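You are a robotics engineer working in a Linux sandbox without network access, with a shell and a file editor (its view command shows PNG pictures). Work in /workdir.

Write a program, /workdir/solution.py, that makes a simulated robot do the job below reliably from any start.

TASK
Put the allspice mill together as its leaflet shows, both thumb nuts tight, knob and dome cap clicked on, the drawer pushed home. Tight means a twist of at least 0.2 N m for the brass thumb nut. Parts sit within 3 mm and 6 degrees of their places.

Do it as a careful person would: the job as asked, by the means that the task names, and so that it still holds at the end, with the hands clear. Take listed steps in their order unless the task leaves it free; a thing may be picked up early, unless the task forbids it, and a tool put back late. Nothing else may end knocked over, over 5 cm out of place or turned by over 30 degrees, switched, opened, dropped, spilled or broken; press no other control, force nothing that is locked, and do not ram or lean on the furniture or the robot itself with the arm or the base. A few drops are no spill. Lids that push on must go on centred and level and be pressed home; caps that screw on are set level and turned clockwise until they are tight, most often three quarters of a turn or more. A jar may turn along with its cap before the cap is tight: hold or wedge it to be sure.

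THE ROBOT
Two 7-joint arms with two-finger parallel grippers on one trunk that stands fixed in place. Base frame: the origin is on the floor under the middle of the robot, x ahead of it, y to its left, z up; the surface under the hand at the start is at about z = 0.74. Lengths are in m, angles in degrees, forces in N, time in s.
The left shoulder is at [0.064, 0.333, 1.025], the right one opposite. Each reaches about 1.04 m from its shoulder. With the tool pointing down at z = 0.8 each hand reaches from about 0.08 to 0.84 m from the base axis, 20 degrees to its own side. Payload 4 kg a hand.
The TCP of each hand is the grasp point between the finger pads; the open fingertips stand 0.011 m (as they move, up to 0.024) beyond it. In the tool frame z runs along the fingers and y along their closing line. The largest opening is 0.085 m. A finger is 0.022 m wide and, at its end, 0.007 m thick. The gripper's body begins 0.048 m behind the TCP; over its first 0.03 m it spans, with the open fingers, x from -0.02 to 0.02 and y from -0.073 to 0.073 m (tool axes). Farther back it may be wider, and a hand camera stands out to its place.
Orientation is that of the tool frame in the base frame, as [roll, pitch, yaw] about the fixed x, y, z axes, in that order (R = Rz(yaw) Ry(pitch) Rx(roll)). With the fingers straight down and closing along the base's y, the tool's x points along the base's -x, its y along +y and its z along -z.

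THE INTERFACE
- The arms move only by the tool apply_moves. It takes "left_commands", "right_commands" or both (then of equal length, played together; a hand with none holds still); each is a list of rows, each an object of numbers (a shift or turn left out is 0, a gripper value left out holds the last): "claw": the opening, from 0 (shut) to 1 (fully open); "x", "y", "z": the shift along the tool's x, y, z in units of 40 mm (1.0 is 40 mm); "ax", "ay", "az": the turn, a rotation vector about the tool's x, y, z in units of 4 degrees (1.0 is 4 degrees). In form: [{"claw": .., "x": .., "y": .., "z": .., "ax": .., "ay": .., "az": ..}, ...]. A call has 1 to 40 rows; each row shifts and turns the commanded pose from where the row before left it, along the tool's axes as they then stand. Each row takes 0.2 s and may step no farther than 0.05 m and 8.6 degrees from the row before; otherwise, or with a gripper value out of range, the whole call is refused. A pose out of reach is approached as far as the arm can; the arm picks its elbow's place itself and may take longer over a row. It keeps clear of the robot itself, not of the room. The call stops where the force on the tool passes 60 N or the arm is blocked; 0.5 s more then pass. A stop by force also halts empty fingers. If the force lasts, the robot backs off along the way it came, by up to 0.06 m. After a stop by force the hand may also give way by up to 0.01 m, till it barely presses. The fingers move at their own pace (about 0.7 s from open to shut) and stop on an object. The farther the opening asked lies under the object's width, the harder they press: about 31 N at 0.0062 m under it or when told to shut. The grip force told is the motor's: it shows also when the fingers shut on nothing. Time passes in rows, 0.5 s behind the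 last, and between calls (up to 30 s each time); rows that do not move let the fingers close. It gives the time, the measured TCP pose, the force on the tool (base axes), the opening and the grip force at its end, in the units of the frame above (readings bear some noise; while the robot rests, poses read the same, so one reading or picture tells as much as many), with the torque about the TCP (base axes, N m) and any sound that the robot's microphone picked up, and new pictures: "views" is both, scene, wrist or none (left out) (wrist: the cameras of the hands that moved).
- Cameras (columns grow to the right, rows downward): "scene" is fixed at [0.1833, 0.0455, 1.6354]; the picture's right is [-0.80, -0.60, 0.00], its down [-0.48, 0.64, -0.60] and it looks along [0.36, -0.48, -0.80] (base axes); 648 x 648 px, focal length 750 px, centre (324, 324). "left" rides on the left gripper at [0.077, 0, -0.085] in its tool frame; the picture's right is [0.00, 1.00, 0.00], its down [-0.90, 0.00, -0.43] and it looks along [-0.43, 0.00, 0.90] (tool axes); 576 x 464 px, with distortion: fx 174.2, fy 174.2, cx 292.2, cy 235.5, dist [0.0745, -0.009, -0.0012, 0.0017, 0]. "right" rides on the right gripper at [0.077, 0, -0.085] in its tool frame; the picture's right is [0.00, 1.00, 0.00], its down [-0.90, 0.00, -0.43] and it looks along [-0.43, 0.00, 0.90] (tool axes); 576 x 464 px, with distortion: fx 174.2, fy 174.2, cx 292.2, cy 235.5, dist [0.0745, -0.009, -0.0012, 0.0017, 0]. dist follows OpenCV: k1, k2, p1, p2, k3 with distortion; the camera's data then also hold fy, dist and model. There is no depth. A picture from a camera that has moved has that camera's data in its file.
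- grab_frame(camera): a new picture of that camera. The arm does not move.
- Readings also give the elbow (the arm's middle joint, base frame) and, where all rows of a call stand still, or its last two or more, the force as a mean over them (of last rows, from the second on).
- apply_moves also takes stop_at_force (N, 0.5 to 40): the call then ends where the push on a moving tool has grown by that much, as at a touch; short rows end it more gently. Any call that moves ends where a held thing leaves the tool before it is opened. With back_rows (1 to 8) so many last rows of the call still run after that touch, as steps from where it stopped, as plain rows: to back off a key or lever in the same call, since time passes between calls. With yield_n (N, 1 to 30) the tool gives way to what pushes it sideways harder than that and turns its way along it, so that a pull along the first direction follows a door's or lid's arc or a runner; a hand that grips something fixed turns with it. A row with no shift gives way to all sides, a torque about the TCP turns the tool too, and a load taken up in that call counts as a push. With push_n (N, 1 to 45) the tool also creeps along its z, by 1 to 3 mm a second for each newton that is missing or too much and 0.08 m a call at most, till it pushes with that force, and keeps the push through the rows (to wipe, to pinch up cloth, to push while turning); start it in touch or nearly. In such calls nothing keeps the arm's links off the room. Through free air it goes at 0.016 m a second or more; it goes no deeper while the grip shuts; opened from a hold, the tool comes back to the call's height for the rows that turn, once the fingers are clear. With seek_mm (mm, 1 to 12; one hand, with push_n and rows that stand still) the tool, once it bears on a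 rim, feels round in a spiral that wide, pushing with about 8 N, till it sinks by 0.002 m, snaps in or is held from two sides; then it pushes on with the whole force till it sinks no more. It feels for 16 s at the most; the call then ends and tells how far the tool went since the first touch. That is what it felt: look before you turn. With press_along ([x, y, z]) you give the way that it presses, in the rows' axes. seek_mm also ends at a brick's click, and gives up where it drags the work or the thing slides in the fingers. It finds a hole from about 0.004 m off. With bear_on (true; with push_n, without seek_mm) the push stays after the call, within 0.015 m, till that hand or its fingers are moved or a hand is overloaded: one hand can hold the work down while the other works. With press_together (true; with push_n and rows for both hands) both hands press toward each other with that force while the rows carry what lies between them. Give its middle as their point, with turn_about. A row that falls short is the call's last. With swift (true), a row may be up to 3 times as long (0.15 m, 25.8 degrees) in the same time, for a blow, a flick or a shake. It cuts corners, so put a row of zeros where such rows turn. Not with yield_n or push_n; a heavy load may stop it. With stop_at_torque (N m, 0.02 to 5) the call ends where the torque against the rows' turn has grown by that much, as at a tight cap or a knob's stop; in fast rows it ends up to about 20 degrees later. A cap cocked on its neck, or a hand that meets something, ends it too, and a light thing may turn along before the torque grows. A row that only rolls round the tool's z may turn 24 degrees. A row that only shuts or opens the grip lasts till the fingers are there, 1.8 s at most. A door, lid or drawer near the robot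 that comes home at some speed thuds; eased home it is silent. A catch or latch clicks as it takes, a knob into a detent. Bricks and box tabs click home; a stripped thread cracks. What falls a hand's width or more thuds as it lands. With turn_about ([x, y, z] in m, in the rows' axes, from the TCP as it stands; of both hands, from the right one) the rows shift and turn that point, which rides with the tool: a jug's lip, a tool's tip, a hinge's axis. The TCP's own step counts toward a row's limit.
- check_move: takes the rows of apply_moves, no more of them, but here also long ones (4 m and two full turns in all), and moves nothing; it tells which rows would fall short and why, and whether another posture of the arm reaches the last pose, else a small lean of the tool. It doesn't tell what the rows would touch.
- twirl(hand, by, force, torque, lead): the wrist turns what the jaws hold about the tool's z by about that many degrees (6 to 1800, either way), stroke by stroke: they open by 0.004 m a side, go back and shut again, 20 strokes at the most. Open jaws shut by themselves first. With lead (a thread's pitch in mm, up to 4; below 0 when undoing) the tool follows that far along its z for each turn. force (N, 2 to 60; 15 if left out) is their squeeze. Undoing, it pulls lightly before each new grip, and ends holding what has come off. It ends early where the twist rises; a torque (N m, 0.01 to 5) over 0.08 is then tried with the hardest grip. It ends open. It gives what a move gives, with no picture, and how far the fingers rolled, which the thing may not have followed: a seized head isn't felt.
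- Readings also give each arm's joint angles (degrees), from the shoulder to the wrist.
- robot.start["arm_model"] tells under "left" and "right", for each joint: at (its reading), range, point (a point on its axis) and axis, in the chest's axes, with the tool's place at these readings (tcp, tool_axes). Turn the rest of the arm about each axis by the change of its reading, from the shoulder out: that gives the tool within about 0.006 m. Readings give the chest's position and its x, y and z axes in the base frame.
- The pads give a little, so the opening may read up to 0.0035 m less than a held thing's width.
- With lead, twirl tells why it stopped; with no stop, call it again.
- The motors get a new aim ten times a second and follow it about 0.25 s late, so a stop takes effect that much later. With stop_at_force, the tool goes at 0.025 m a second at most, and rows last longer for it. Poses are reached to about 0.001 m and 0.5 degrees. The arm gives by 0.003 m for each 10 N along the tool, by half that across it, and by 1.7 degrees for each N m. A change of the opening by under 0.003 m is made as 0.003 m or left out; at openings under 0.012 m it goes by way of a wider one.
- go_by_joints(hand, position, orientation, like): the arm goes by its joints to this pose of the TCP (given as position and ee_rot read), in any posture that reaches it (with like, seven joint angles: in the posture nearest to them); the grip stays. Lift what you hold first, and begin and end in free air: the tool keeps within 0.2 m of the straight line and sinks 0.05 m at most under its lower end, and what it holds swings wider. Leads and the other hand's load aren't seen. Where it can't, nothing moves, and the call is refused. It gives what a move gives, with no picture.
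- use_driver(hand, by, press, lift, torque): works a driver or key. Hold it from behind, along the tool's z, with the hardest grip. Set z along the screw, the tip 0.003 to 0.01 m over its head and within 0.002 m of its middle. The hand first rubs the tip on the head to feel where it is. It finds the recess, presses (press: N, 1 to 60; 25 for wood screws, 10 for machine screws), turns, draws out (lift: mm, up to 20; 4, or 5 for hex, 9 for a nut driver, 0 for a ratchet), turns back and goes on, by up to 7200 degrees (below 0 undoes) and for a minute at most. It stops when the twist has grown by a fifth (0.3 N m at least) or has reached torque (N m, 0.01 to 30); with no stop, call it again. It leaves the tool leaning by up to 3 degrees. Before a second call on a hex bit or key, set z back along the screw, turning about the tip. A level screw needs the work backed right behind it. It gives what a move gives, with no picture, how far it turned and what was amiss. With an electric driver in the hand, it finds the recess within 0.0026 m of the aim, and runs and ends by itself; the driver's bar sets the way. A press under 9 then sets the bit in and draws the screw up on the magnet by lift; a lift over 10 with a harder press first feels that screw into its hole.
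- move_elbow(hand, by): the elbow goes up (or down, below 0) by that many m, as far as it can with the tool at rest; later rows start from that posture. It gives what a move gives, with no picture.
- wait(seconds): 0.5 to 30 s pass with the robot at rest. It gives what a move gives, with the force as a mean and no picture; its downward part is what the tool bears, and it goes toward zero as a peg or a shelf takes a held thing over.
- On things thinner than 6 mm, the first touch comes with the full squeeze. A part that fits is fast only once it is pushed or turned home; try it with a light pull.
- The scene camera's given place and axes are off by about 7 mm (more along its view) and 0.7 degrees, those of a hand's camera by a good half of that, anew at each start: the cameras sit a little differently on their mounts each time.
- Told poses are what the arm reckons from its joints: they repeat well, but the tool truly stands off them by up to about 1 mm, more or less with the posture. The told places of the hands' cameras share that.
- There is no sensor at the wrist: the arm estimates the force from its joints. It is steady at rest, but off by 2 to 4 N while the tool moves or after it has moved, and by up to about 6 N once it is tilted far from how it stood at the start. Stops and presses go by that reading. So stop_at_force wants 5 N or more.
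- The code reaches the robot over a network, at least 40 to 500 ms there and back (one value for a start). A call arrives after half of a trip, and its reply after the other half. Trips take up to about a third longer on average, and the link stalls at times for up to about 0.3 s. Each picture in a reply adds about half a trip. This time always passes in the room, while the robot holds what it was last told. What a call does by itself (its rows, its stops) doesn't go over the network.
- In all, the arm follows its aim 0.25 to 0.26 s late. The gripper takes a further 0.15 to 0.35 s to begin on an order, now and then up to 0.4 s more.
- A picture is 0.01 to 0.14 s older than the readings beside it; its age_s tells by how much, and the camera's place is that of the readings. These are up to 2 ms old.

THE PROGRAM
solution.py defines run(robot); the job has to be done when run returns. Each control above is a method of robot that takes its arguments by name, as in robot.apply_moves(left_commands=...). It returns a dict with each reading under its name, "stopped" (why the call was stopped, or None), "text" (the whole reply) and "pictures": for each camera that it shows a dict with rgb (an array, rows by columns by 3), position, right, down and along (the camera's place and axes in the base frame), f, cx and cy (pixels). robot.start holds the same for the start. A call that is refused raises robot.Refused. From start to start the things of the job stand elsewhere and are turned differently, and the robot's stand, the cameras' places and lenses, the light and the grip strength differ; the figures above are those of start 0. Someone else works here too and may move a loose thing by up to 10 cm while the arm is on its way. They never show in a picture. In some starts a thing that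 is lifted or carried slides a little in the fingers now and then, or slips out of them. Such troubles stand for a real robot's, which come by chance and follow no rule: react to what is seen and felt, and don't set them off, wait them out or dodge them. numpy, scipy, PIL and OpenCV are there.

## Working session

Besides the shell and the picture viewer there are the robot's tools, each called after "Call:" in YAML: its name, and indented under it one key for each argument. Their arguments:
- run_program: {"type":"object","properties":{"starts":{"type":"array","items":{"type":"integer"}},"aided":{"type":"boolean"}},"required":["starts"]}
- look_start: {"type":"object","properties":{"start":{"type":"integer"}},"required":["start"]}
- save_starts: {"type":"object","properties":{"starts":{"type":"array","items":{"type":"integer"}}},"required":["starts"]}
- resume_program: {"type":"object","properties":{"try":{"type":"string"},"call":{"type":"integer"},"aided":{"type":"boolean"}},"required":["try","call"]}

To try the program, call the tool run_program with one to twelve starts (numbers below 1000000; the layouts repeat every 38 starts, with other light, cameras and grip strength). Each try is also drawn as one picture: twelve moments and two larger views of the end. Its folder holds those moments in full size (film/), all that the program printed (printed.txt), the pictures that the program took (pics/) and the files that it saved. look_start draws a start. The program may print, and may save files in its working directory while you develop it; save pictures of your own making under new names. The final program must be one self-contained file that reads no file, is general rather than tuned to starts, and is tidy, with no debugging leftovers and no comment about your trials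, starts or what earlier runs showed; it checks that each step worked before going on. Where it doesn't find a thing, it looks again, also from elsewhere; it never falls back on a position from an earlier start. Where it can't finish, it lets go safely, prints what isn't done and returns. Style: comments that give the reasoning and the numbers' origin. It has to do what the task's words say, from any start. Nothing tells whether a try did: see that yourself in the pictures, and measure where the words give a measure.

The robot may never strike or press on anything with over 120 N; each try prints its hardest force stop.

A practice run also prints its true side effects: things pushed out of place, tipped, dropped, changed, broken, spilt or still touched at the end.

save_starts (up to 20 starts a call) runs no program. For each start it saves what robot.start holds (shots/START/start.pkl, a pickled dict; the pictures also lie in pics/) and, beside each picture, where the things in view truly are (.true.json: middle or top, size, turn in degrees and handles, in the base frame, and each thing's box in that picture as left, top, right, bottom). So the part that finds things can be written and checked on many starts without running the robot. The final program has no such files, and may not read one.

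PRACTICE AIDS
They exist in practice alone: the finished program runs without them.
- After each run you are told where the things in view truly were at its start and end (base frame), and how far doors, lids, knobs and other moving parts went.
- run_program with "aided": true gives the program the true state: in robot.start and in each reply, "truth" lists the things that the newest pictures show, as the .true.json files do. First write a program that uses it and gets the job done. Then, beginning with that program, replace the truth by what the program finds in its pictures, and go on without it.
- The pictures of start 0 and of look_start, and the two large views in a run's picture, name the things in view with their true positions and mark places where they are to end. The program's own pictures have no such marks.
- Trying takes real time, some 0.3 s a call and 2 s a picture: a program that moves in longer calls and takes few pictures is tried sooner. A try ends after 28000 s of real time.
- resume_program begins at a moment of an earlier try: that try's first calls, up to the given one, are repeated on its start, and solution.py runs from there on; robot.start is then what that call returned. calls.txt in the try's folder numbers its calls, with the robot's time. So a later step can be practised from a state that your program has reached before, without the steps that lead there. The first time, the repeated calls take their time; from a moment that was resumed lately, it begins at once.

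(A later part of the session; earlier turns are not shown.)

Call:
run_program:
  starts: [56,60,62,63,76,84,1,2,3,4,5,6]
  aided: true

```text
start 56: the program ran to its end; ended at 1153 s after 430 calls; force stops 0; side effects: none; picture: runs/023_start56/film.png
truly, at the start (base frame, m): walnut mill box middle [0.624, -0.414, 0.806], turned 122.0 degrees; ring burr middle [0.398, -0.447, 0.75], turned -136.0 degrees; burr spindle middle [0.715, -0.25, 0.804], turned -90.0 degrees; copper hopper middle [0.789, -0.1, 0.763], turned 20.0 degrees; iron bridge middle [0.66, -0.215, 0.767], turned -90.0 degrees; brass bush middle [0.607, -0.139, 0.75], turned -175.0 degrees; red grind ring middle [0.616, -0.55, 0.747], turned -53.0 degrees; steel crank middle [0.495, -0.757, 0.749], turned -169.0 degrees; catch drawer middle [0.452, -0.306, 0.76], turned 124.0 degrees; brass thumb nut middle [0.677, -0.658, 0.747], turned -79.0 degrees; brass thumb nut middle [0.762, -0.715, 0.747], turned -74.0 degrees; black dome cap middle [0.67, -0.56, 0.749], turned -109.0 degrees; walnut crank knob middle [0.463, -0.486, 0.754], turned -26.0 degrees; header sign middle [0.701, -0.035, 0.83], turned -90.0 degrees; rack upright middle [0.627, -0.063, 0.782], turned -90.0 degrees; rack upright middle [0.627, -0.007, 0.782], turned -90.0 degrees
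truly, at the end (base frame, m): walnut mill box middle [0.569, -0.449, 0.806], turned 123.0 degrees; ring burr middle [0.569, -0.449, 0.818], turned -56.0 degrees; burr spindle middle [0.569, -0.449, 0.856], turned -88.0 degrees; copper hopper middle [0.568, -0.449, 0.831], turned -22.0 degrees; iron bridge middle [0.569, -0.449, 0.858], turned -57.0 degrees; brass bush middle [0.611, -0.149, 0.75], turned 156.0 degrees; red grind ring middle [0.616, -0.55, 0.747], turned -53.0 degrees; steel crank middle [0.495, -0.757, 0.749], turned -169.0 degrees; catch drawer middle [0.452, -0.306, 0.76], turned 124.0 degrees; brass thumb nut middle [0.541, -0.405, 0.869], turned -73.0 degrees; brass thumb nut middle [0.597, -0.492, 0.869], turned -102.0 degrees; black dome cap middle [0.67, -0.56, 0.749], turned -109.0 degrees; walnut crank knob middle [0.463, -0.486, 0.754], turned -26.0 degrees; lemongrass stalk middle [0.497, 0.349, 0.787], turned -90.0 degrees; mill leaflet middle [0.868, -0.411, 0.873], turned -87.0 degrees; top rail middle [0.497, 0.175, 0.746], turned -88.0 degrees
^^^^^^^^^^^^^^^^^^^^^^^^^^^^^
  File "solution.py", line 2030, in g
    if (rep.get('clock') or 0)>_LIMIT[0]: raise TimeUp()
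                                          ^^^^^^^^^^^^^^
<run_path>.TimeUp

start 60: the program ran to its end; ended at 698 s after 307 calls; force stops 0; side effects: none; picture: runs/023_start60/film.png
truly, at the start (base frame, m): walnut mill box middle [0.709, -0.316, 0.806], turned 93.0 degrees; ring burr middle [0.616, -0.536, 0.75], turned -12.0 degrees; burr spindle middle [0.804, -0.162, 0.804], turned -88.0 degrees; copper hopper middle [0.664, -0.125, 0.763], turned -70.0 degrees; iron bridge middle [0.748, -0.128, 0.767], turned -88.0 degrees; brass bush middle [0.522, -0.105, 0.75], turned 88.0 degrees; red grind ring middle [0.772, -0.484, 0.747], turned 174.0 degrees; steel crank middle [0.501, -0.392, 0.749], turned -178.0 degrees; catch drawer middle [0.52, -0.298, 0.76], turned -69.0 degrees; brass thumb nut middle [0.538, -0.592, 0.747], turned -87.0 degrees; brass thumb nut middle [0.703, -0.558, 0.747], turned 18.0 degrees; black dome cap middle [0.583, -0.412, 0.749], turned -178.0 degrees; walnut crank knob middle [0.657, -0.46, 0.754], turned 71.0 degrees; cork stopper middle [0.582, 0.001, 0.752], turned -90.0 degrees; cork stopper middle [0.582, 0.063, 0.752], turned -90.0 degrees; price sign middle [0.66, 0.065, 0.763], turned -90.0 degrees
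truly, at the end (base frame, m): walnut mill box middle [0.633, -0.316, 0.806], turned 93.0 degrees; ring burr middle [0.633, -0.316, 0.818], turned -86.0 degrees; burr spindle middle [0.633, -0.316, 0.856], turned -87.0 degrees; copper hopper middle [0.633, -0.316, 0.831], turned -66.0 degrees; iron bridge middle [0.634, -0.317, 0.858], turned -87.0 degrees; brass bush middle [0.634, -0.317, 0.864], turned 89.0 degrees; red grind ring middle [0.634, -0.316, 0.881], turned 162.0 degrees; steel crank middle [0.631, -0.28, 0.898], turned 93.0 degrees; catch drawer middle [0.663, -0.315, 0.772], turned 93.0 degrees; brass thumb nut middle [0.636, -0.368, 0.869], turned -114.0 degrees; brass thumb nut middle [0.63, -0.264, 0.869], turned 10.0 degrees; black dome cap middle [0.634, -0.316, 0.913], turned 171.0 degrees; walnut crank knob middle [0.629, -0.243, 0.906], turned 72.0 degrees; lemongrass stalk middle [0.597, 0.449, 0.787], turned -90.0 degrees; red grinder crank middle [0.191, -0.575, 0.754], turned 90.0 degrees; top rail middle [0.597, 0.275, 0.746], turned -88.0 degrees
DONE 694.0

start 62: the program ran to its end; ended at 750 s after 306 calls; force stops 0; side effects: none; picture: runs/023_start62/film.png
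truly, at the start (base frame, m): walnut mill box middle [0.436, -0.237, 0.806], turned 38.0 degrees; ring burr middle [0.596, -0.555, 0.75], turned -4.0 degrees; burr spindle middle [0.765, -0.25, 0.804], turned -90.0 degrees; copper hopper middle [0.637, -0.141, 0.763], turned 178.0 degrees; iron bridge middle [0.71, -0.215, 0.767], turned -90.0 degrees; brass bush middle [0.922, -0.168, 0.75], turned 86.0 degrees; red grind ring middle [0.408, -0.453, 0.747], turned -98.0 degrees; steel crank middle [0.616, -0.651, 0.749], turned 90.0 degrees; catch drawer middle [0.562, -0.465, 0.76], turned 76.0 degrees; brass thumb nut middle [0.798, -0.702, 0.747], turned -102.0 degrees; brass thumb nut middle [0.67, -0.431, 0.747], turned -152.0 degrees; black dome cap middle [0.664, -0.558, 0.749], turned -103.0 degrees; walnut crank knob middle [0.755, -0.518, 0.754], turned -165.0 degrees; price sign middle [0.61, -0.035, 0.763], turned -90.0 degrees; rack upright middle [0.677, -0.007, 0.782], turned -90.0 degrees; header sign middle [0.751, -0.035, 0.83], turned -90.0 degrees
truly, at the end (base frame, m): walnut mill box middle [0.435, -0.237, 0.806], turned 39.0 degrees; ring burr middle [0.435, -0.237, 0.818], turned 38.0 degrees; burr spindle middle [0.435, -0.238, 0.856], turned -141.0 degrees; copper hopper middle [0.435, -0.237, 0.831], turned 172.0 degrees; iron bridge middle [0.435, -0.238, 0.858], turned 39.0 degrees; brass bush middle [0.435, -0.238, 0.864], turned 52.0 degrees; red grind ring middle [0.435, -0.238, 0.881], turned -72.0 degrees; steel crank middle [0.464, -0.215, 0.898], turned 38.0 degrees; catch drawer middle [0.454, -0.261, 0.772], turned 39.0 degrees; brass thumb nut middle [0.394, -0.27, 0.869], turned -125.0 degrees; brass thumb nut middle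 [0.475, -0.205, 0.869], turned -173.0 degrees; black dome cap middle [0.436, -0.237, 0.913], turned -79.0 degrees; walnut crank knob middle [0.493, -0.192, 0.906], turned -174.0 degrees; lemongrass stalk middle [0.547, 0.349, 0.787], turned -90.0 degrees; cork stopper middle [0.532, -0.099, 0.752], turned -90.0 degrees; top rail middle [0.547, 0.175, 0.746], turned -88.0 degrees
DONE 747.0

start 63: the program ran to its end; ended at 773 s after 331 calls; force stops 0; side effects: none; picture: runs/023_start63/film.png
truly, at the start (base frame, m): walnut mill box middle [0.711, -0.454, 0.806], turned -3.0 degrees; ring burr middle [0.678, -0.743, 0.75], turned -170.0 degrees; burr spindle middle [0.757, -0.263, 0.804], turned -95.0 degrees; copper hopper middle [0.489, -0.238, 0.763], turned 160.0 degrees; iron bridge middle [0.706, -0.223, 0.767], turned -95.0 degrees; brass bush middle [0.441, -0.419, 0.75], turned 151.0 degrees; red grind ring middle [0.554, -0.483, 0.747], turned 108.0 degrees; steel crank middle [0.636, -0.254, 0.749], turned 109.0 degrees; catch drawer middle [0.57, -0.374, 0.76], turned -171.0 degrees; brass thumb nut middle [0.438, -0.496, 0.747], turned -36.0 degrees; brass thumb nut middle [0.659, -0.607, 0.747], turned 175.0 degrees; black dome cap middle [0.529, -0.579, 0.749], turned 44.0 degrees; walnut crank knob middle [0.725, -0.613, 0.754], turned -135.0 degrees; price sign middle [0.61, -0.035, 0.763], turned -90.0 degrees; cork stopper middle [0.532, -0.099, 0.752], turned -90.0 degrees; cork stopper middle [0.532, -0.037, 0.752], turned -90.0 degrees
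truly, at the end (base frame, m): walnut mill box middle [0.651, -0.453, 0.806], turned -10.0 degrees; ring burr middle [0.651, -0.454, 0.818], turned 170.0 degrees; burr spindle middle [0.651, -0.453, 0.856], turned -100.0 degrees; copper hopper middle [0.651, -0.454, 0.831], turned -150.0 degrees; iron bridge middle [0.651, -0.454, 0.858], turned -10.0 degrees; brass bush middle [0.651, -0.453, 0.864], turned 137.0 degrees; red grind ring middle [0.651, -0.453, 0.881], turned 109.0 degrees; steel crank middle [0.687, -0.46, 0.898], turned -10.0 degrees; catch drawer middle [0.646, -0.483, 0.772], turned -10.0 degrees; brass thumb nut middle [0.6, -0.444, 0.869], turned -69.0 degrees; brass thumb nut middle [0.702, -0.463, 0.869], turned 142.0 degrees; black dome cap middle [0.652, -0.454, 0.913], turned 49.0 degrees; walnut crank knob middle [0.724, -0.466, 0.906], turned -126.0 degrees; lemongrass stalk middle [0.547, 0.349, 0.787], turned -90.0 degrees; cork stopper middle [0.532, -0.099, 0.752], turned -90.0 degrees; top rail middle [0.547, 0.175, 0.746], turned -88.0 degrees
DONE 768.6

start 76: the program ran to its end; ended at 764 s after 310 calls; force stops 0; side effects: none; picture: runs/023_start76/film.png
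truly, at the start (base frame, m): walnut mill box middle [0.654, -0.371, 0.806], turned -92.0 degrees; ring burr middle [0.647, -0.549, 0.75], turned -131.0 degrees; burr spindle middle [0.704, -0.183, 0.804], turned -88.0 degrees; copper hopper middle [0.568, -0.224, 0.763], turned 1.0 degrees; iron bridge middle [0.648, -0.15, 0.767], turned -88.0 degrees; brass bush middle [0.508, -0.202, 0.75], turned 115.0 degrees; red grind ring middle [0.604, -0.712, 0.747], turned -42.0 degrees; steel crank middle [0.441, -0.294, 0.749], turned 4.0 degrees; catch drawer middle [0.427, -0.486, 0.76], turned 149.0 degrees; brass thumb nut middle [0.5, -0.386, 0.747], turned 72.0 degrees; brass thumb nut middle [0.733, -0.678, 0.747], turned -152.0 degrees; black dome cap middle [0.724, -0.476, 0.749], turned 9.0 degrees; walnut crank knob middle [0.508, -0.511, 0.754], turned 3.0 degrees; cork stopper middle [0.482, -0.049, 0.752], turned -90.0 degrees; cork stopper middle [0.482, 0.013, 0.752], turned -90.0 degrees; cork stopper middle [0.482, 0.075, 0.752], turned -90.0 degrees
truly, at the end (base frame, m): walnut mill box middle [0.658, -0.372, 0.806], turned -92.0 degrees; ring burr middle [0.658, -0.372, 0.818], turned -90.0 degrees; burr spindle middle [0.658, -0.372, 0.856], turned -92.0 degrees; copper hopper middle [0.658, -0.372, 0.831], turned -1.0 degrees; iron bridge middle [0.658, -0.371, 0.858], turned -92.0 degrees; brass bush middle [0.658, -0.372, 0.864], turned 102.0 degrees; red grind ring middle [0.658, -0.373, 0.881], turned -42.0 degrees; steel crank middle [0.655, -0.408, 0.898], turned -94.0 degrees; catch drawer middle [0.628, -0.37, 0.772], turned -92.0 degrees; brass thumb nut middle [0.656, -0.424, 0.869], turned 45.0 degrees; brass thumb nut middle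 [0.66, -0.32, 0.869], turned 163.0 degrees; black dome cap middle [0.658, -0.373, 0.913], turned 6.0 degrees; walnut crank knob middle [0.653, -0.445, 0.906], turned -4.0 degrees; lemongrass stalk middle [0.497, 0.399, 0.787], turned -90.0 degrees; top rail middle [0.497, 0.225, 0.746], turned -88.0 degrees; cork stopper middle [0.482, -0.049, 0.752], turned -90.0 degrees
DONE 760.5

start 84: the program ran to its end; ended at 758 s after 322 calls; force stops 0; side effects: none; picture: runs/023_start84/film.png
truly, at the start (base frame, m): walnut mill box middle [0.656, -0.444, 0.806], turned 82.0 degrees; ring burr middle [0.435, -0.669, 0.75], turned 60.0 degrees; burr spindle middle [0.712, -0.304, 0.804], turned -90.0 degrees; copper hopper middle [0.554, -0.226, 0.763], turned 151.0 degrees; iron bridge middle [0.657, -0.269, 0.767], turned -90.0 degrees; brass bush middle [0.483, -0.289, 0.75], turned 168.0 degrees; red grind ring middle [0.426, -0.765, 0.747], turned 12.0 degrees; steel crank middle [0.67, -0.639, 0.749], turned -159.0 degrees; catch drawer middle [0.371, -0.415, 0.76], turned 38.0 degrees; brass thumb nut middle [0.482, -0.481, 0.747], turned -135.0 degrees; brass thumb nut middle [0.569, -0.578, 0.747], turned -179.0 degrees; black dome cap middle [0.487, -0.549, 0.749], turned -83.0 degrees; walnut crank knob middle [0.653, -0.788, 0.754], turned 171.0 degrees; cork stopper middle [0.482, -0.087, 0.752], turned -90.0 degrees; cork stopper middle [0.482, -0.025, 0.752], turned -90.0 degrees; price sign middle [0.56, -0.085, 0.763], turned -90.0 degrees
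truly, at the end (base frame, m): walnut mill box middle [0.552, -0.425, 0.806], turned 82.0 degrees; ring burr middle [0.553, -0.425, 0.818], turned 81.0 degrees; burr spindle middle [0.553, -0.425, 0.856], turned -98.0 degrees; copper hopper middle [0.553, -0.425, 0.831], turned 158.0 degrees; iron bridge middle [0.553, -0.426, 0.858], turned -98.0 degrees; brass bush middle [0.553, -0.425, 0.864], turned 179.0 degrees; red grind ring middle [0.553, -0.425, 0.881], turned 38.0 degrees; steel crank middle [0.557, -0.389, 0.898], turned 82.0 degrees; catch drawer middle [0.582, -0.43, 0.772], turned 82.0 degrees; brass thumb nut middle [0.545, -0.476, 0.869], turned -151.0 degrees; brass thumb nut middle [0.559, -0.373, 0.869], turned 166.0 degrees; black dome cap middle [0.553, -0.425, 0.913], turned -77.0 degrees; walnut crank knob middle [0.563, -0.353, 0.906], turned 173.0 degrees; lemongrass stalk middle [0.497, 0.299, 0.787], turned -90.0 degrees; cork stopper middle [0.482, -0.149, 0.752], turned -90.0 degrees; cork stopper middle [0.482, -0.087, 0.752], turned -90.0 degrees
DONE 753.5

start 1: the program ran to its end; ended at 663 s after 249 calls; force stops 0; side effects: none; picture: runs/023_start1/film.png
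truly, at the start (base frame, m): walnut mill box middle [0.701, -0.356, 0.806], turned -96.0 degrees; ring burr middle [0.553, -0.469, 0.75], turned -75.0 degrees; burr spindle middle [0.731, -0.136, 0.804], turned -98.0 degrees; copper hopper middle [0.481, -0.07, 0.763], turned -60.0 degrees; iron bridge middle [0.681, -0.094, 0.767], turned -98.0 degrees; brass bush middle [0.552, -0.098, 0.75], turned -35.0 degrees; red grind ring middle [0.545, -0.382, 0.747], turned -75.0 degrees; steel crank middle [0.477, -0.24, 0.749], turned -90.0 degrees; catch drawer middle [0.565, -0.189, 0.76], turned -153.0 degrees; brass thumb nut middle [0.675, -0.575, 0.747], turned -147.0 degrees; brass thumb nut middle [0.697, -0.518, 0.747], turned 143.0 degrees; black dome cap middle [0.63, -0.554, 0.749], turned 2.0 degrees; walnut crank knob middle [0.488, -0.441, 0.754], turned 38.0 degrees; cork stopper middle [0.532, 0.001, 0.752], turned -90.0 degrees; cork stopper middle [0.532, 0.063, 0.752], turned -90.0 degrees; cork stopper middle [0.532, 0.125, 0.752], turned -90.0 degrees
truly, at the end (base frame, m): walnut mill box middle [0.701, -0.356, 0.806], turned -96.0 degrees; ring burr middle [0.553, -0.469, 0.75], turned -75.0 degrees; burr spindle middle [0.731, -0.136, 0.804], turned -98.0 degrees; copper hopper middle [0.505, -0.06, 0.763], turned -66.0 degrees; iron bridge middle [0.681, -0.094, 0.767], turned -98.0 degrees; brass bush middle [0.55, -0.099, 0.75], turned -49.0 degrees; red grind ring middle [0.547, -0.384, 0.747], turned -75.0 degrees; steel crank middle [0.477, -0.24, 0.749], turned -90.0 degrees; catch drawer middle [0.565, -0.189, 0.76], turned -153.0 degrees; brass thumb nut middle [0.666, -0.607, 0.747], turned -25.0 degrees; brass thumb nut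 middle [0.697, -0.518, 0.747], turned 143.0 degrees; black dome cap middle [0.455, -0.354, 0.749], turned 31.0 degrees; walnut crank knob middle [0.537, -0.436, 0.754], turned 66.0 degrees; cork stopper middle [0.532, 0.001, 0.752], turned -90.0 degrees; cork stopper middle [0.532, 0.063, 0.752], turned -90.0 degrees; price sign middle [0.61, 0.065, 0.763], turned -90.0 degrees
ok nut; ok cap; ok knob; FAILED ring; FAILED bush; ok hopper;

start 2: the simulator could not run this start; take another

start 3: the program ran to its end; ended at 14 s after 10 calls; force stops 0; side effects: none; picture: runs/023_start3/film.png
truly, at the start (base frame, m): walnut mill box middle [0.567, -0.407, 0.806], turned 116.0 degrees; ring burr middle [0.714, -0.557, 0.75], turned 94.0 degrees; burr spindle middle [0.708, -0.188, 0.804], turned -92.0 degrees; copper hopper middle [0.552, -0.147, 0.763], turned -169.0 degrees; iron bridge middle [0.654, -0.152, 0.767], turned -92.0 degrees; brass bush middle [0.595, -0.27, 0.75], turned 155.0 degrees; red grind ring middle [0.655, -0.64, 0.747], turned 13.0 degrees; steel crank middle [0.448, -0.642, 0.749], turned -26.0 degrees; catch drawer middle [0.515, -0.225, 0.76], turned -90.0 degrees; brass thumb nut middle [0.403, -0.279, 0.747], turned -113.0 degrees; brass thumb nut middle [0.567, -0.6, 0.747], turned -89.0 degrees; black dome cap middle [0.701, -0.403, 0.749], turned 41.0 degrees; walnut crank knob middle [0.438, -0.425, 0.754], turned -61.0 degrees; cork stopper middle [0.482, -0.049, 0.752], turned -90.0 degrees; cork stopper middle [0.482, 0.013, 0.752], turned -90.0 degrees; cork stopper middle [0.482, 0.075, 0.752], turned -90.0 degrees
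truly, at the end (base frame, m): walnut mill box middle [0.567, -0.407, 0.806], turned 116.0 degrees; ring burr middle [0.714, -0.557, 0.75], turned 94.0 degrees; burr spindle middle [0.708, -0.188, 0.804], turned -92.0 degrees; copper hopper middle [0.552, -0.147, 0.763], turned -169.0 degrees; iron bridge middle [0.654, -0.152, 0.767], turned -92.0 degrees; brass bush middle [0.595, -0.27, 0.75], turned 155.0 degrees; red grind ring middle [0.655, -0.64, 0.747], turned 13.0 degrees; steel crank middle [0.448, -0.642, 0.749], turned -26.0 degrees; catch drawer middle [0.515, -0.225, 0.76], turned -90.0 degrees; brass thumb nut middle [0.403, -0.279, 0.747], turned -113.0 degrees; brass thumb nut middle [0.567, -0.6, 0.747], turned -89.0 degrees; black dome cap middle [0.701, -0.403, 0.749], turned 41.0 degrees; walnut crank knob middle [0.438, -0.425, 0.754], turned -61.0 degrees; cork stopper middle [0.482, -0.049, 0.752], turned -90.0 degrees; cork stopper middle [0.482, 0.013, 0.752], turned -90.0 degrees; price sign middle [0.56, 0.015, 0.763], turned -90.0 degrees
^^^^^^^^^^^^^^^^^^^^^^^^^^^^
  File "solution.py", line 1160, in travel
    raise Trouble(f'the arm stopped on its way ({hand.stopped})')
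<run_path>.Trouble: the arm stopped on its way (out of reach)

start 4: the program ran to its end; ended at 20 s after 10 calls; force stops 0; side effects: none; picture: runs/023_start4/film.png
truly, at the start (base frame, m): walnut mill box middle [0.714, -0.393, 0.806], turned -91.0 degrees; ring burr middle [0.65, -0.62, 0.75], turned -22.0 degrees; burr spindle middle [0.759, -0.241, 0.804], turned -93.0 degrees; copper hopper middle [0.583, -0.174, 0.763], turned -83.0 degrees; iron bridge middle [0.706, -0.203, 0.767], turned -93.0 degrees; brass bush middle [0.601, -0.408, 0.75], turned 27.0 degrees; red grind ring middle [0.473, -0.437, 0.747], turned 20.0 degrees; steel crank middle [0.725, -0.581, 0.749], turned 117.0 degrees; catch drawer middle [0.555, -0.313, 0.76], turned -4.0 degrees; brass thumb nut middle [0.701, -0.7, 0.747], turned 100.0 degrees; brass thumb nut middle [0.6, -0.55, 0.747], turned 1.0 degrees; black dome cap middle [0.555, -0.702, 0.749], turned 136.0 degrees; walnut crank knob middle [0.528, -0.531, 0.754], turned 62.0 degrees; cork stopper middle [0.532, -0.037, 0.752], turned -90.0 degrees; cork stopper middle [0.532, -0.099, 0.752], turned -90.0 degrees; cork stopper middle [0.532, 0.025, 0.752], turned -90.0 degrees
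truly, at the end (base frame, m): walnut mill box middle [0.714, -0.393, 0.806], turned -91.0 degrees; ring burr middle [0.65, -0.62, 0.75], turned -22.0 degrees; burr spindle middle [0.759, -0.241, 0.804], turned -93.0 degrees; copper hopper middle [0.583, -0.174, 0.763], turned -83.0 degrees; iron bridge middle [0.706, -0.203, 0.767], turned -93.0 degrees; brass bush middle [0.601, -0.408, 0.75], turned 27.0 degrees; red grind ring middle [0.473, -0.437, 0.747], turned 20.0 degrees; steel crank middle [0.725, -0.581, 0.749], turned 117.0 degrees; catch drawer middle [0.555, -0.313, 0.76], turned -4.0 degrees; brass thumb nut middle [0.701, -0.7, 0.747], turned 100.0 degrees; brass thumb nut middle [0.6, -0.55, 0.747], turned 1.0 degrees; black dome cap middle [0.555, -0.702, 0.749], turned 136.0 degrees; walnut crank knob middle [0.528, -0.531, 0.754], turned 62.0 degrees; cork stopper middle [0.532, -0.099, 0.752], turned -90.0 degrees; cork stopper middle [0.532, -0.037, 0.752], turned -90.0 degrees; cork stopper middle [0.532, 0.025, 0.752], turned -90.0 degrees
^^^^^^^^^^^^^^^^^^^^^^^^^^^^
  File "solution.py", line 1160, in travel
    raise Trouble(f'the arm stopped on its way ({hand.stopped})')
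<run_path>.Trouble: the arm stopped on its way (out of reach)

start 5: the program ran to its end; ended at 15 s after 10 calls; force stops 0; side effects: none; picture: runs/023_start5/film.png
truly, at the start (base frame, m): walnut mill box middle [0.696, -0.347, 0.806], turned -91.0 degrees; ring burr middle [0.569, -0.513, 0.75], turned 89.0 degrees; burr spindle middle [0.757, -0.203, 0.804], turned -85.0 degrees; copper hopper middle [0.56, -0.161, 0.763], turned -57.0 degrees; iron bridge middle [0.699, -0.173, 0.767], turned -85.0 degrees; brass bush middle [0.814, -0.048, 0.75], turned 54.0 degrees; red grind ring middle [0.617, -0.661, 0.747], turned 118.0 degrees; steel crank middle [0.568, -0.393, 0.749], turned -56.0 degrees; catch drawer middle [0.415, -0.373, 0.76], turned 17.0 degrees; brass thumb nut middle [0.381, -0.515, 0.747], turned -109.0 degrees; brass thumb nut middle [0.735, -0.646, 0.747], turned 177.0 degrees; black dome cap middle [0.542, -0.313, 0.749], turned -168.0 degrees; walnut crank knob middle [0.737, -0.508, 0.754], turned -61.0 degrees; cork stopper middle [0.532, -0.049, 0.752], turned -90.0 degrees; cork stopper middle [0.532, 0.013, 0.752], turned -90.0 degrees; cork stopper middle [0.532, 0.075, 0.752], turned -90.0 degrees
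truly, at the end (base frame, m): walnut mill box middle [0.696, -0.347, 0.806], turned -91.0 degrees; ring burr middle [0.569, -0.513, 0.75], turned 89.0 degrees; burr spindle middle [0.757, -0.203, 0.804], turned -85.0 degrees; copper hopper middle [0.56, -0.161, 0.763], turned -57.0 degrees; iron bridge middle [0.699, -0.173, 0.767], turned -85.0 degrees; brass bush middle [0.814, -0.048, 0.75], turned 54.0 degrees; red grind ring middle [0.617, -0.661, 0.747], turned 118.0 degrees; steel crank middle [0.568, -0.393, 0.749], turned -56.0 degrees; catch drawer middle [0.415, -0.373, 0.76], turned 17.0 degrees; brass thumb nut middle [0.381, -0.515, 0.747], turned -109.0 degrees; brass thumb nut middle [0.735, -0.646, 0.747], turned 177.0 degrees; black dome cap middle [0.542, -0.313, 0.749], turned -168.0 degrees; walnut crank knob middle [0.737, -0.508, 0.754], turned -61.0 degrees; cork stopper middle [0.532, -0.049, 0.752], turned -90.0 degrees; cork stopper middle [0.532, 0.013, 0.752], turned -90.0 degrees; price sign middle [0.61, 0.015, 0.763], turned -90.0 degrees
^^^^^^^^^^^^^^^^^^^^^^^^^^^^
  File "solution.py", line 1160, in travel
    raise Trouble(f'the arm stopped on its way ({hand.stopped})')
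<run_path>.Trouble: the arm stopped on its way (out of reach)

start 6: the program ran to its end; ended at 14 s after 10 calls; force stops 0; side effects: none; picture: runs/023_start6/film.png
truly, at the start (base frame, m): walnut mill box middle [0.656, -0.297, 0.806], turned -87.0 degrees; ring burr middle [0.35, -0.459, 0.75], turned -25.0 degrees; burr spindle middle [0.696, -0.158, 0.804], turned -85.0 degrees; copper hopper middle [0.505, -0.196, 0.763], turned -169.0 degrees; iron bridge middle [0.638, -0.127, 0.767], turned -85.0 degrees; brass bush middle [0.625, -0.409, 0.75], turned 126.0 degrees; red grind ring middle [0.577, -0.445, 0.747], turned -93.0 degrees; steel crank middle [0.559, -0.642, 0.749], turned -78.0 degrees; catch drawer middle [0.396, -0.146, 0.76], turned -94.0 degrees; brass thumb nut middle [0.419, -0.32, 0.747], turned -107.0 degrees; brass thumb nut middle [0.554, -0.514, 0.747], turned -162.0 degrees; black dome cap middle [0.493, -0.449, 0.749], turned 45.0 degrees; walnut crank knob middle [0.483, -0.365, 0.754], turned 69.0 degrees; cork stopper middle [0.482, 0.001, 0.752], turned -90.0 degrees; cork stopper middle [0.482, 0.063, 0.752], turned -90.0 degrees; cork stopper middle [0.482, 0.125, 0.752], turned -90.0 degrees
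truly, at the end (base frame, m): walnut mill box middle [0.656, -0.297, 0.806], turned -87.0 degrees; ring burr middle [0.35, -0.459, 0.75], turned -25.0 degrees; burr spindle middle [0.696, -0.158, 0.804], turned -85.0 degrees; copper hopper middle [0.505, -0.196, 0.763], turned -169.0 degrees; iron bridge middle [0.638, -0.127, 0.767], turned -85.0 degrees; brass bush middle [0.625, -0.409, 0.75], turned 126.0 degrees; red grind ring middle [0.577, -0.445, 0.747], turned -93.0 degrees; steel crank middle [0.559, -0.642, 0.749], turned -78.0 degrees; catch drawer middle [0.396, -0.146, 0.76], turned -94.0 degrees; brass thumb nut middle [0.419, -0.32, 0.747], turned -107.0 degrees; brass thumb nut middle [0.554, -0.514, 0.747], turned -162.0 degrees; black dome cap middle [0.493, -0.449, 0.749], turned 45.0 degrees; walnut crank knob middle [0.483, -0.365, 0.754], turned 69.0 degrees; cork stopper middle [0.482, 0.001, 0.752], turned -90.0 degrees; cork stopper middle [0.482, 0.063, 0.752], turned -90.0 degrees; price sign middle [0.56, 0.065, 0.763], turned -90.0 degrees
^^^^^^^^^^^^^^^^^^^^^^^^^^^^
  File "solution.py", line 1160, in travel
    raise Trouble(f'the arm stopped on its way ({hand.stopped})')
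<run_path>.Trouble: the arm stopped on its way (out of reach)
```

```bash
cd /workdir; wc -l src/*.py tmp/dbg.py; ls runs | tail -20
```

```text
   181 src/a_geometry.py
    44 src/b_parts.py
   147 src/c_camera.py
   137 src/d_fit.py
   107 src/e_search.py
   173 src/f_hand.py
   201 src/g_recognise.py
   113 src/h_grips.py
   220 src/i_bench.py
   221 src/j_handling.py
   463 src/k_job.py
    15 src/z_run.py
   208 tmp/dbg.py
  2230 total
022_start5
022_start56
022_start6
022_start60
022_start62
022_start63
022_start76
022_start84
023_start1
023_start2
023_start3
023_start4
023_start5
023_start56
023_start6
023_start60
023_start62
023_start63
023_start76
023_start84
```

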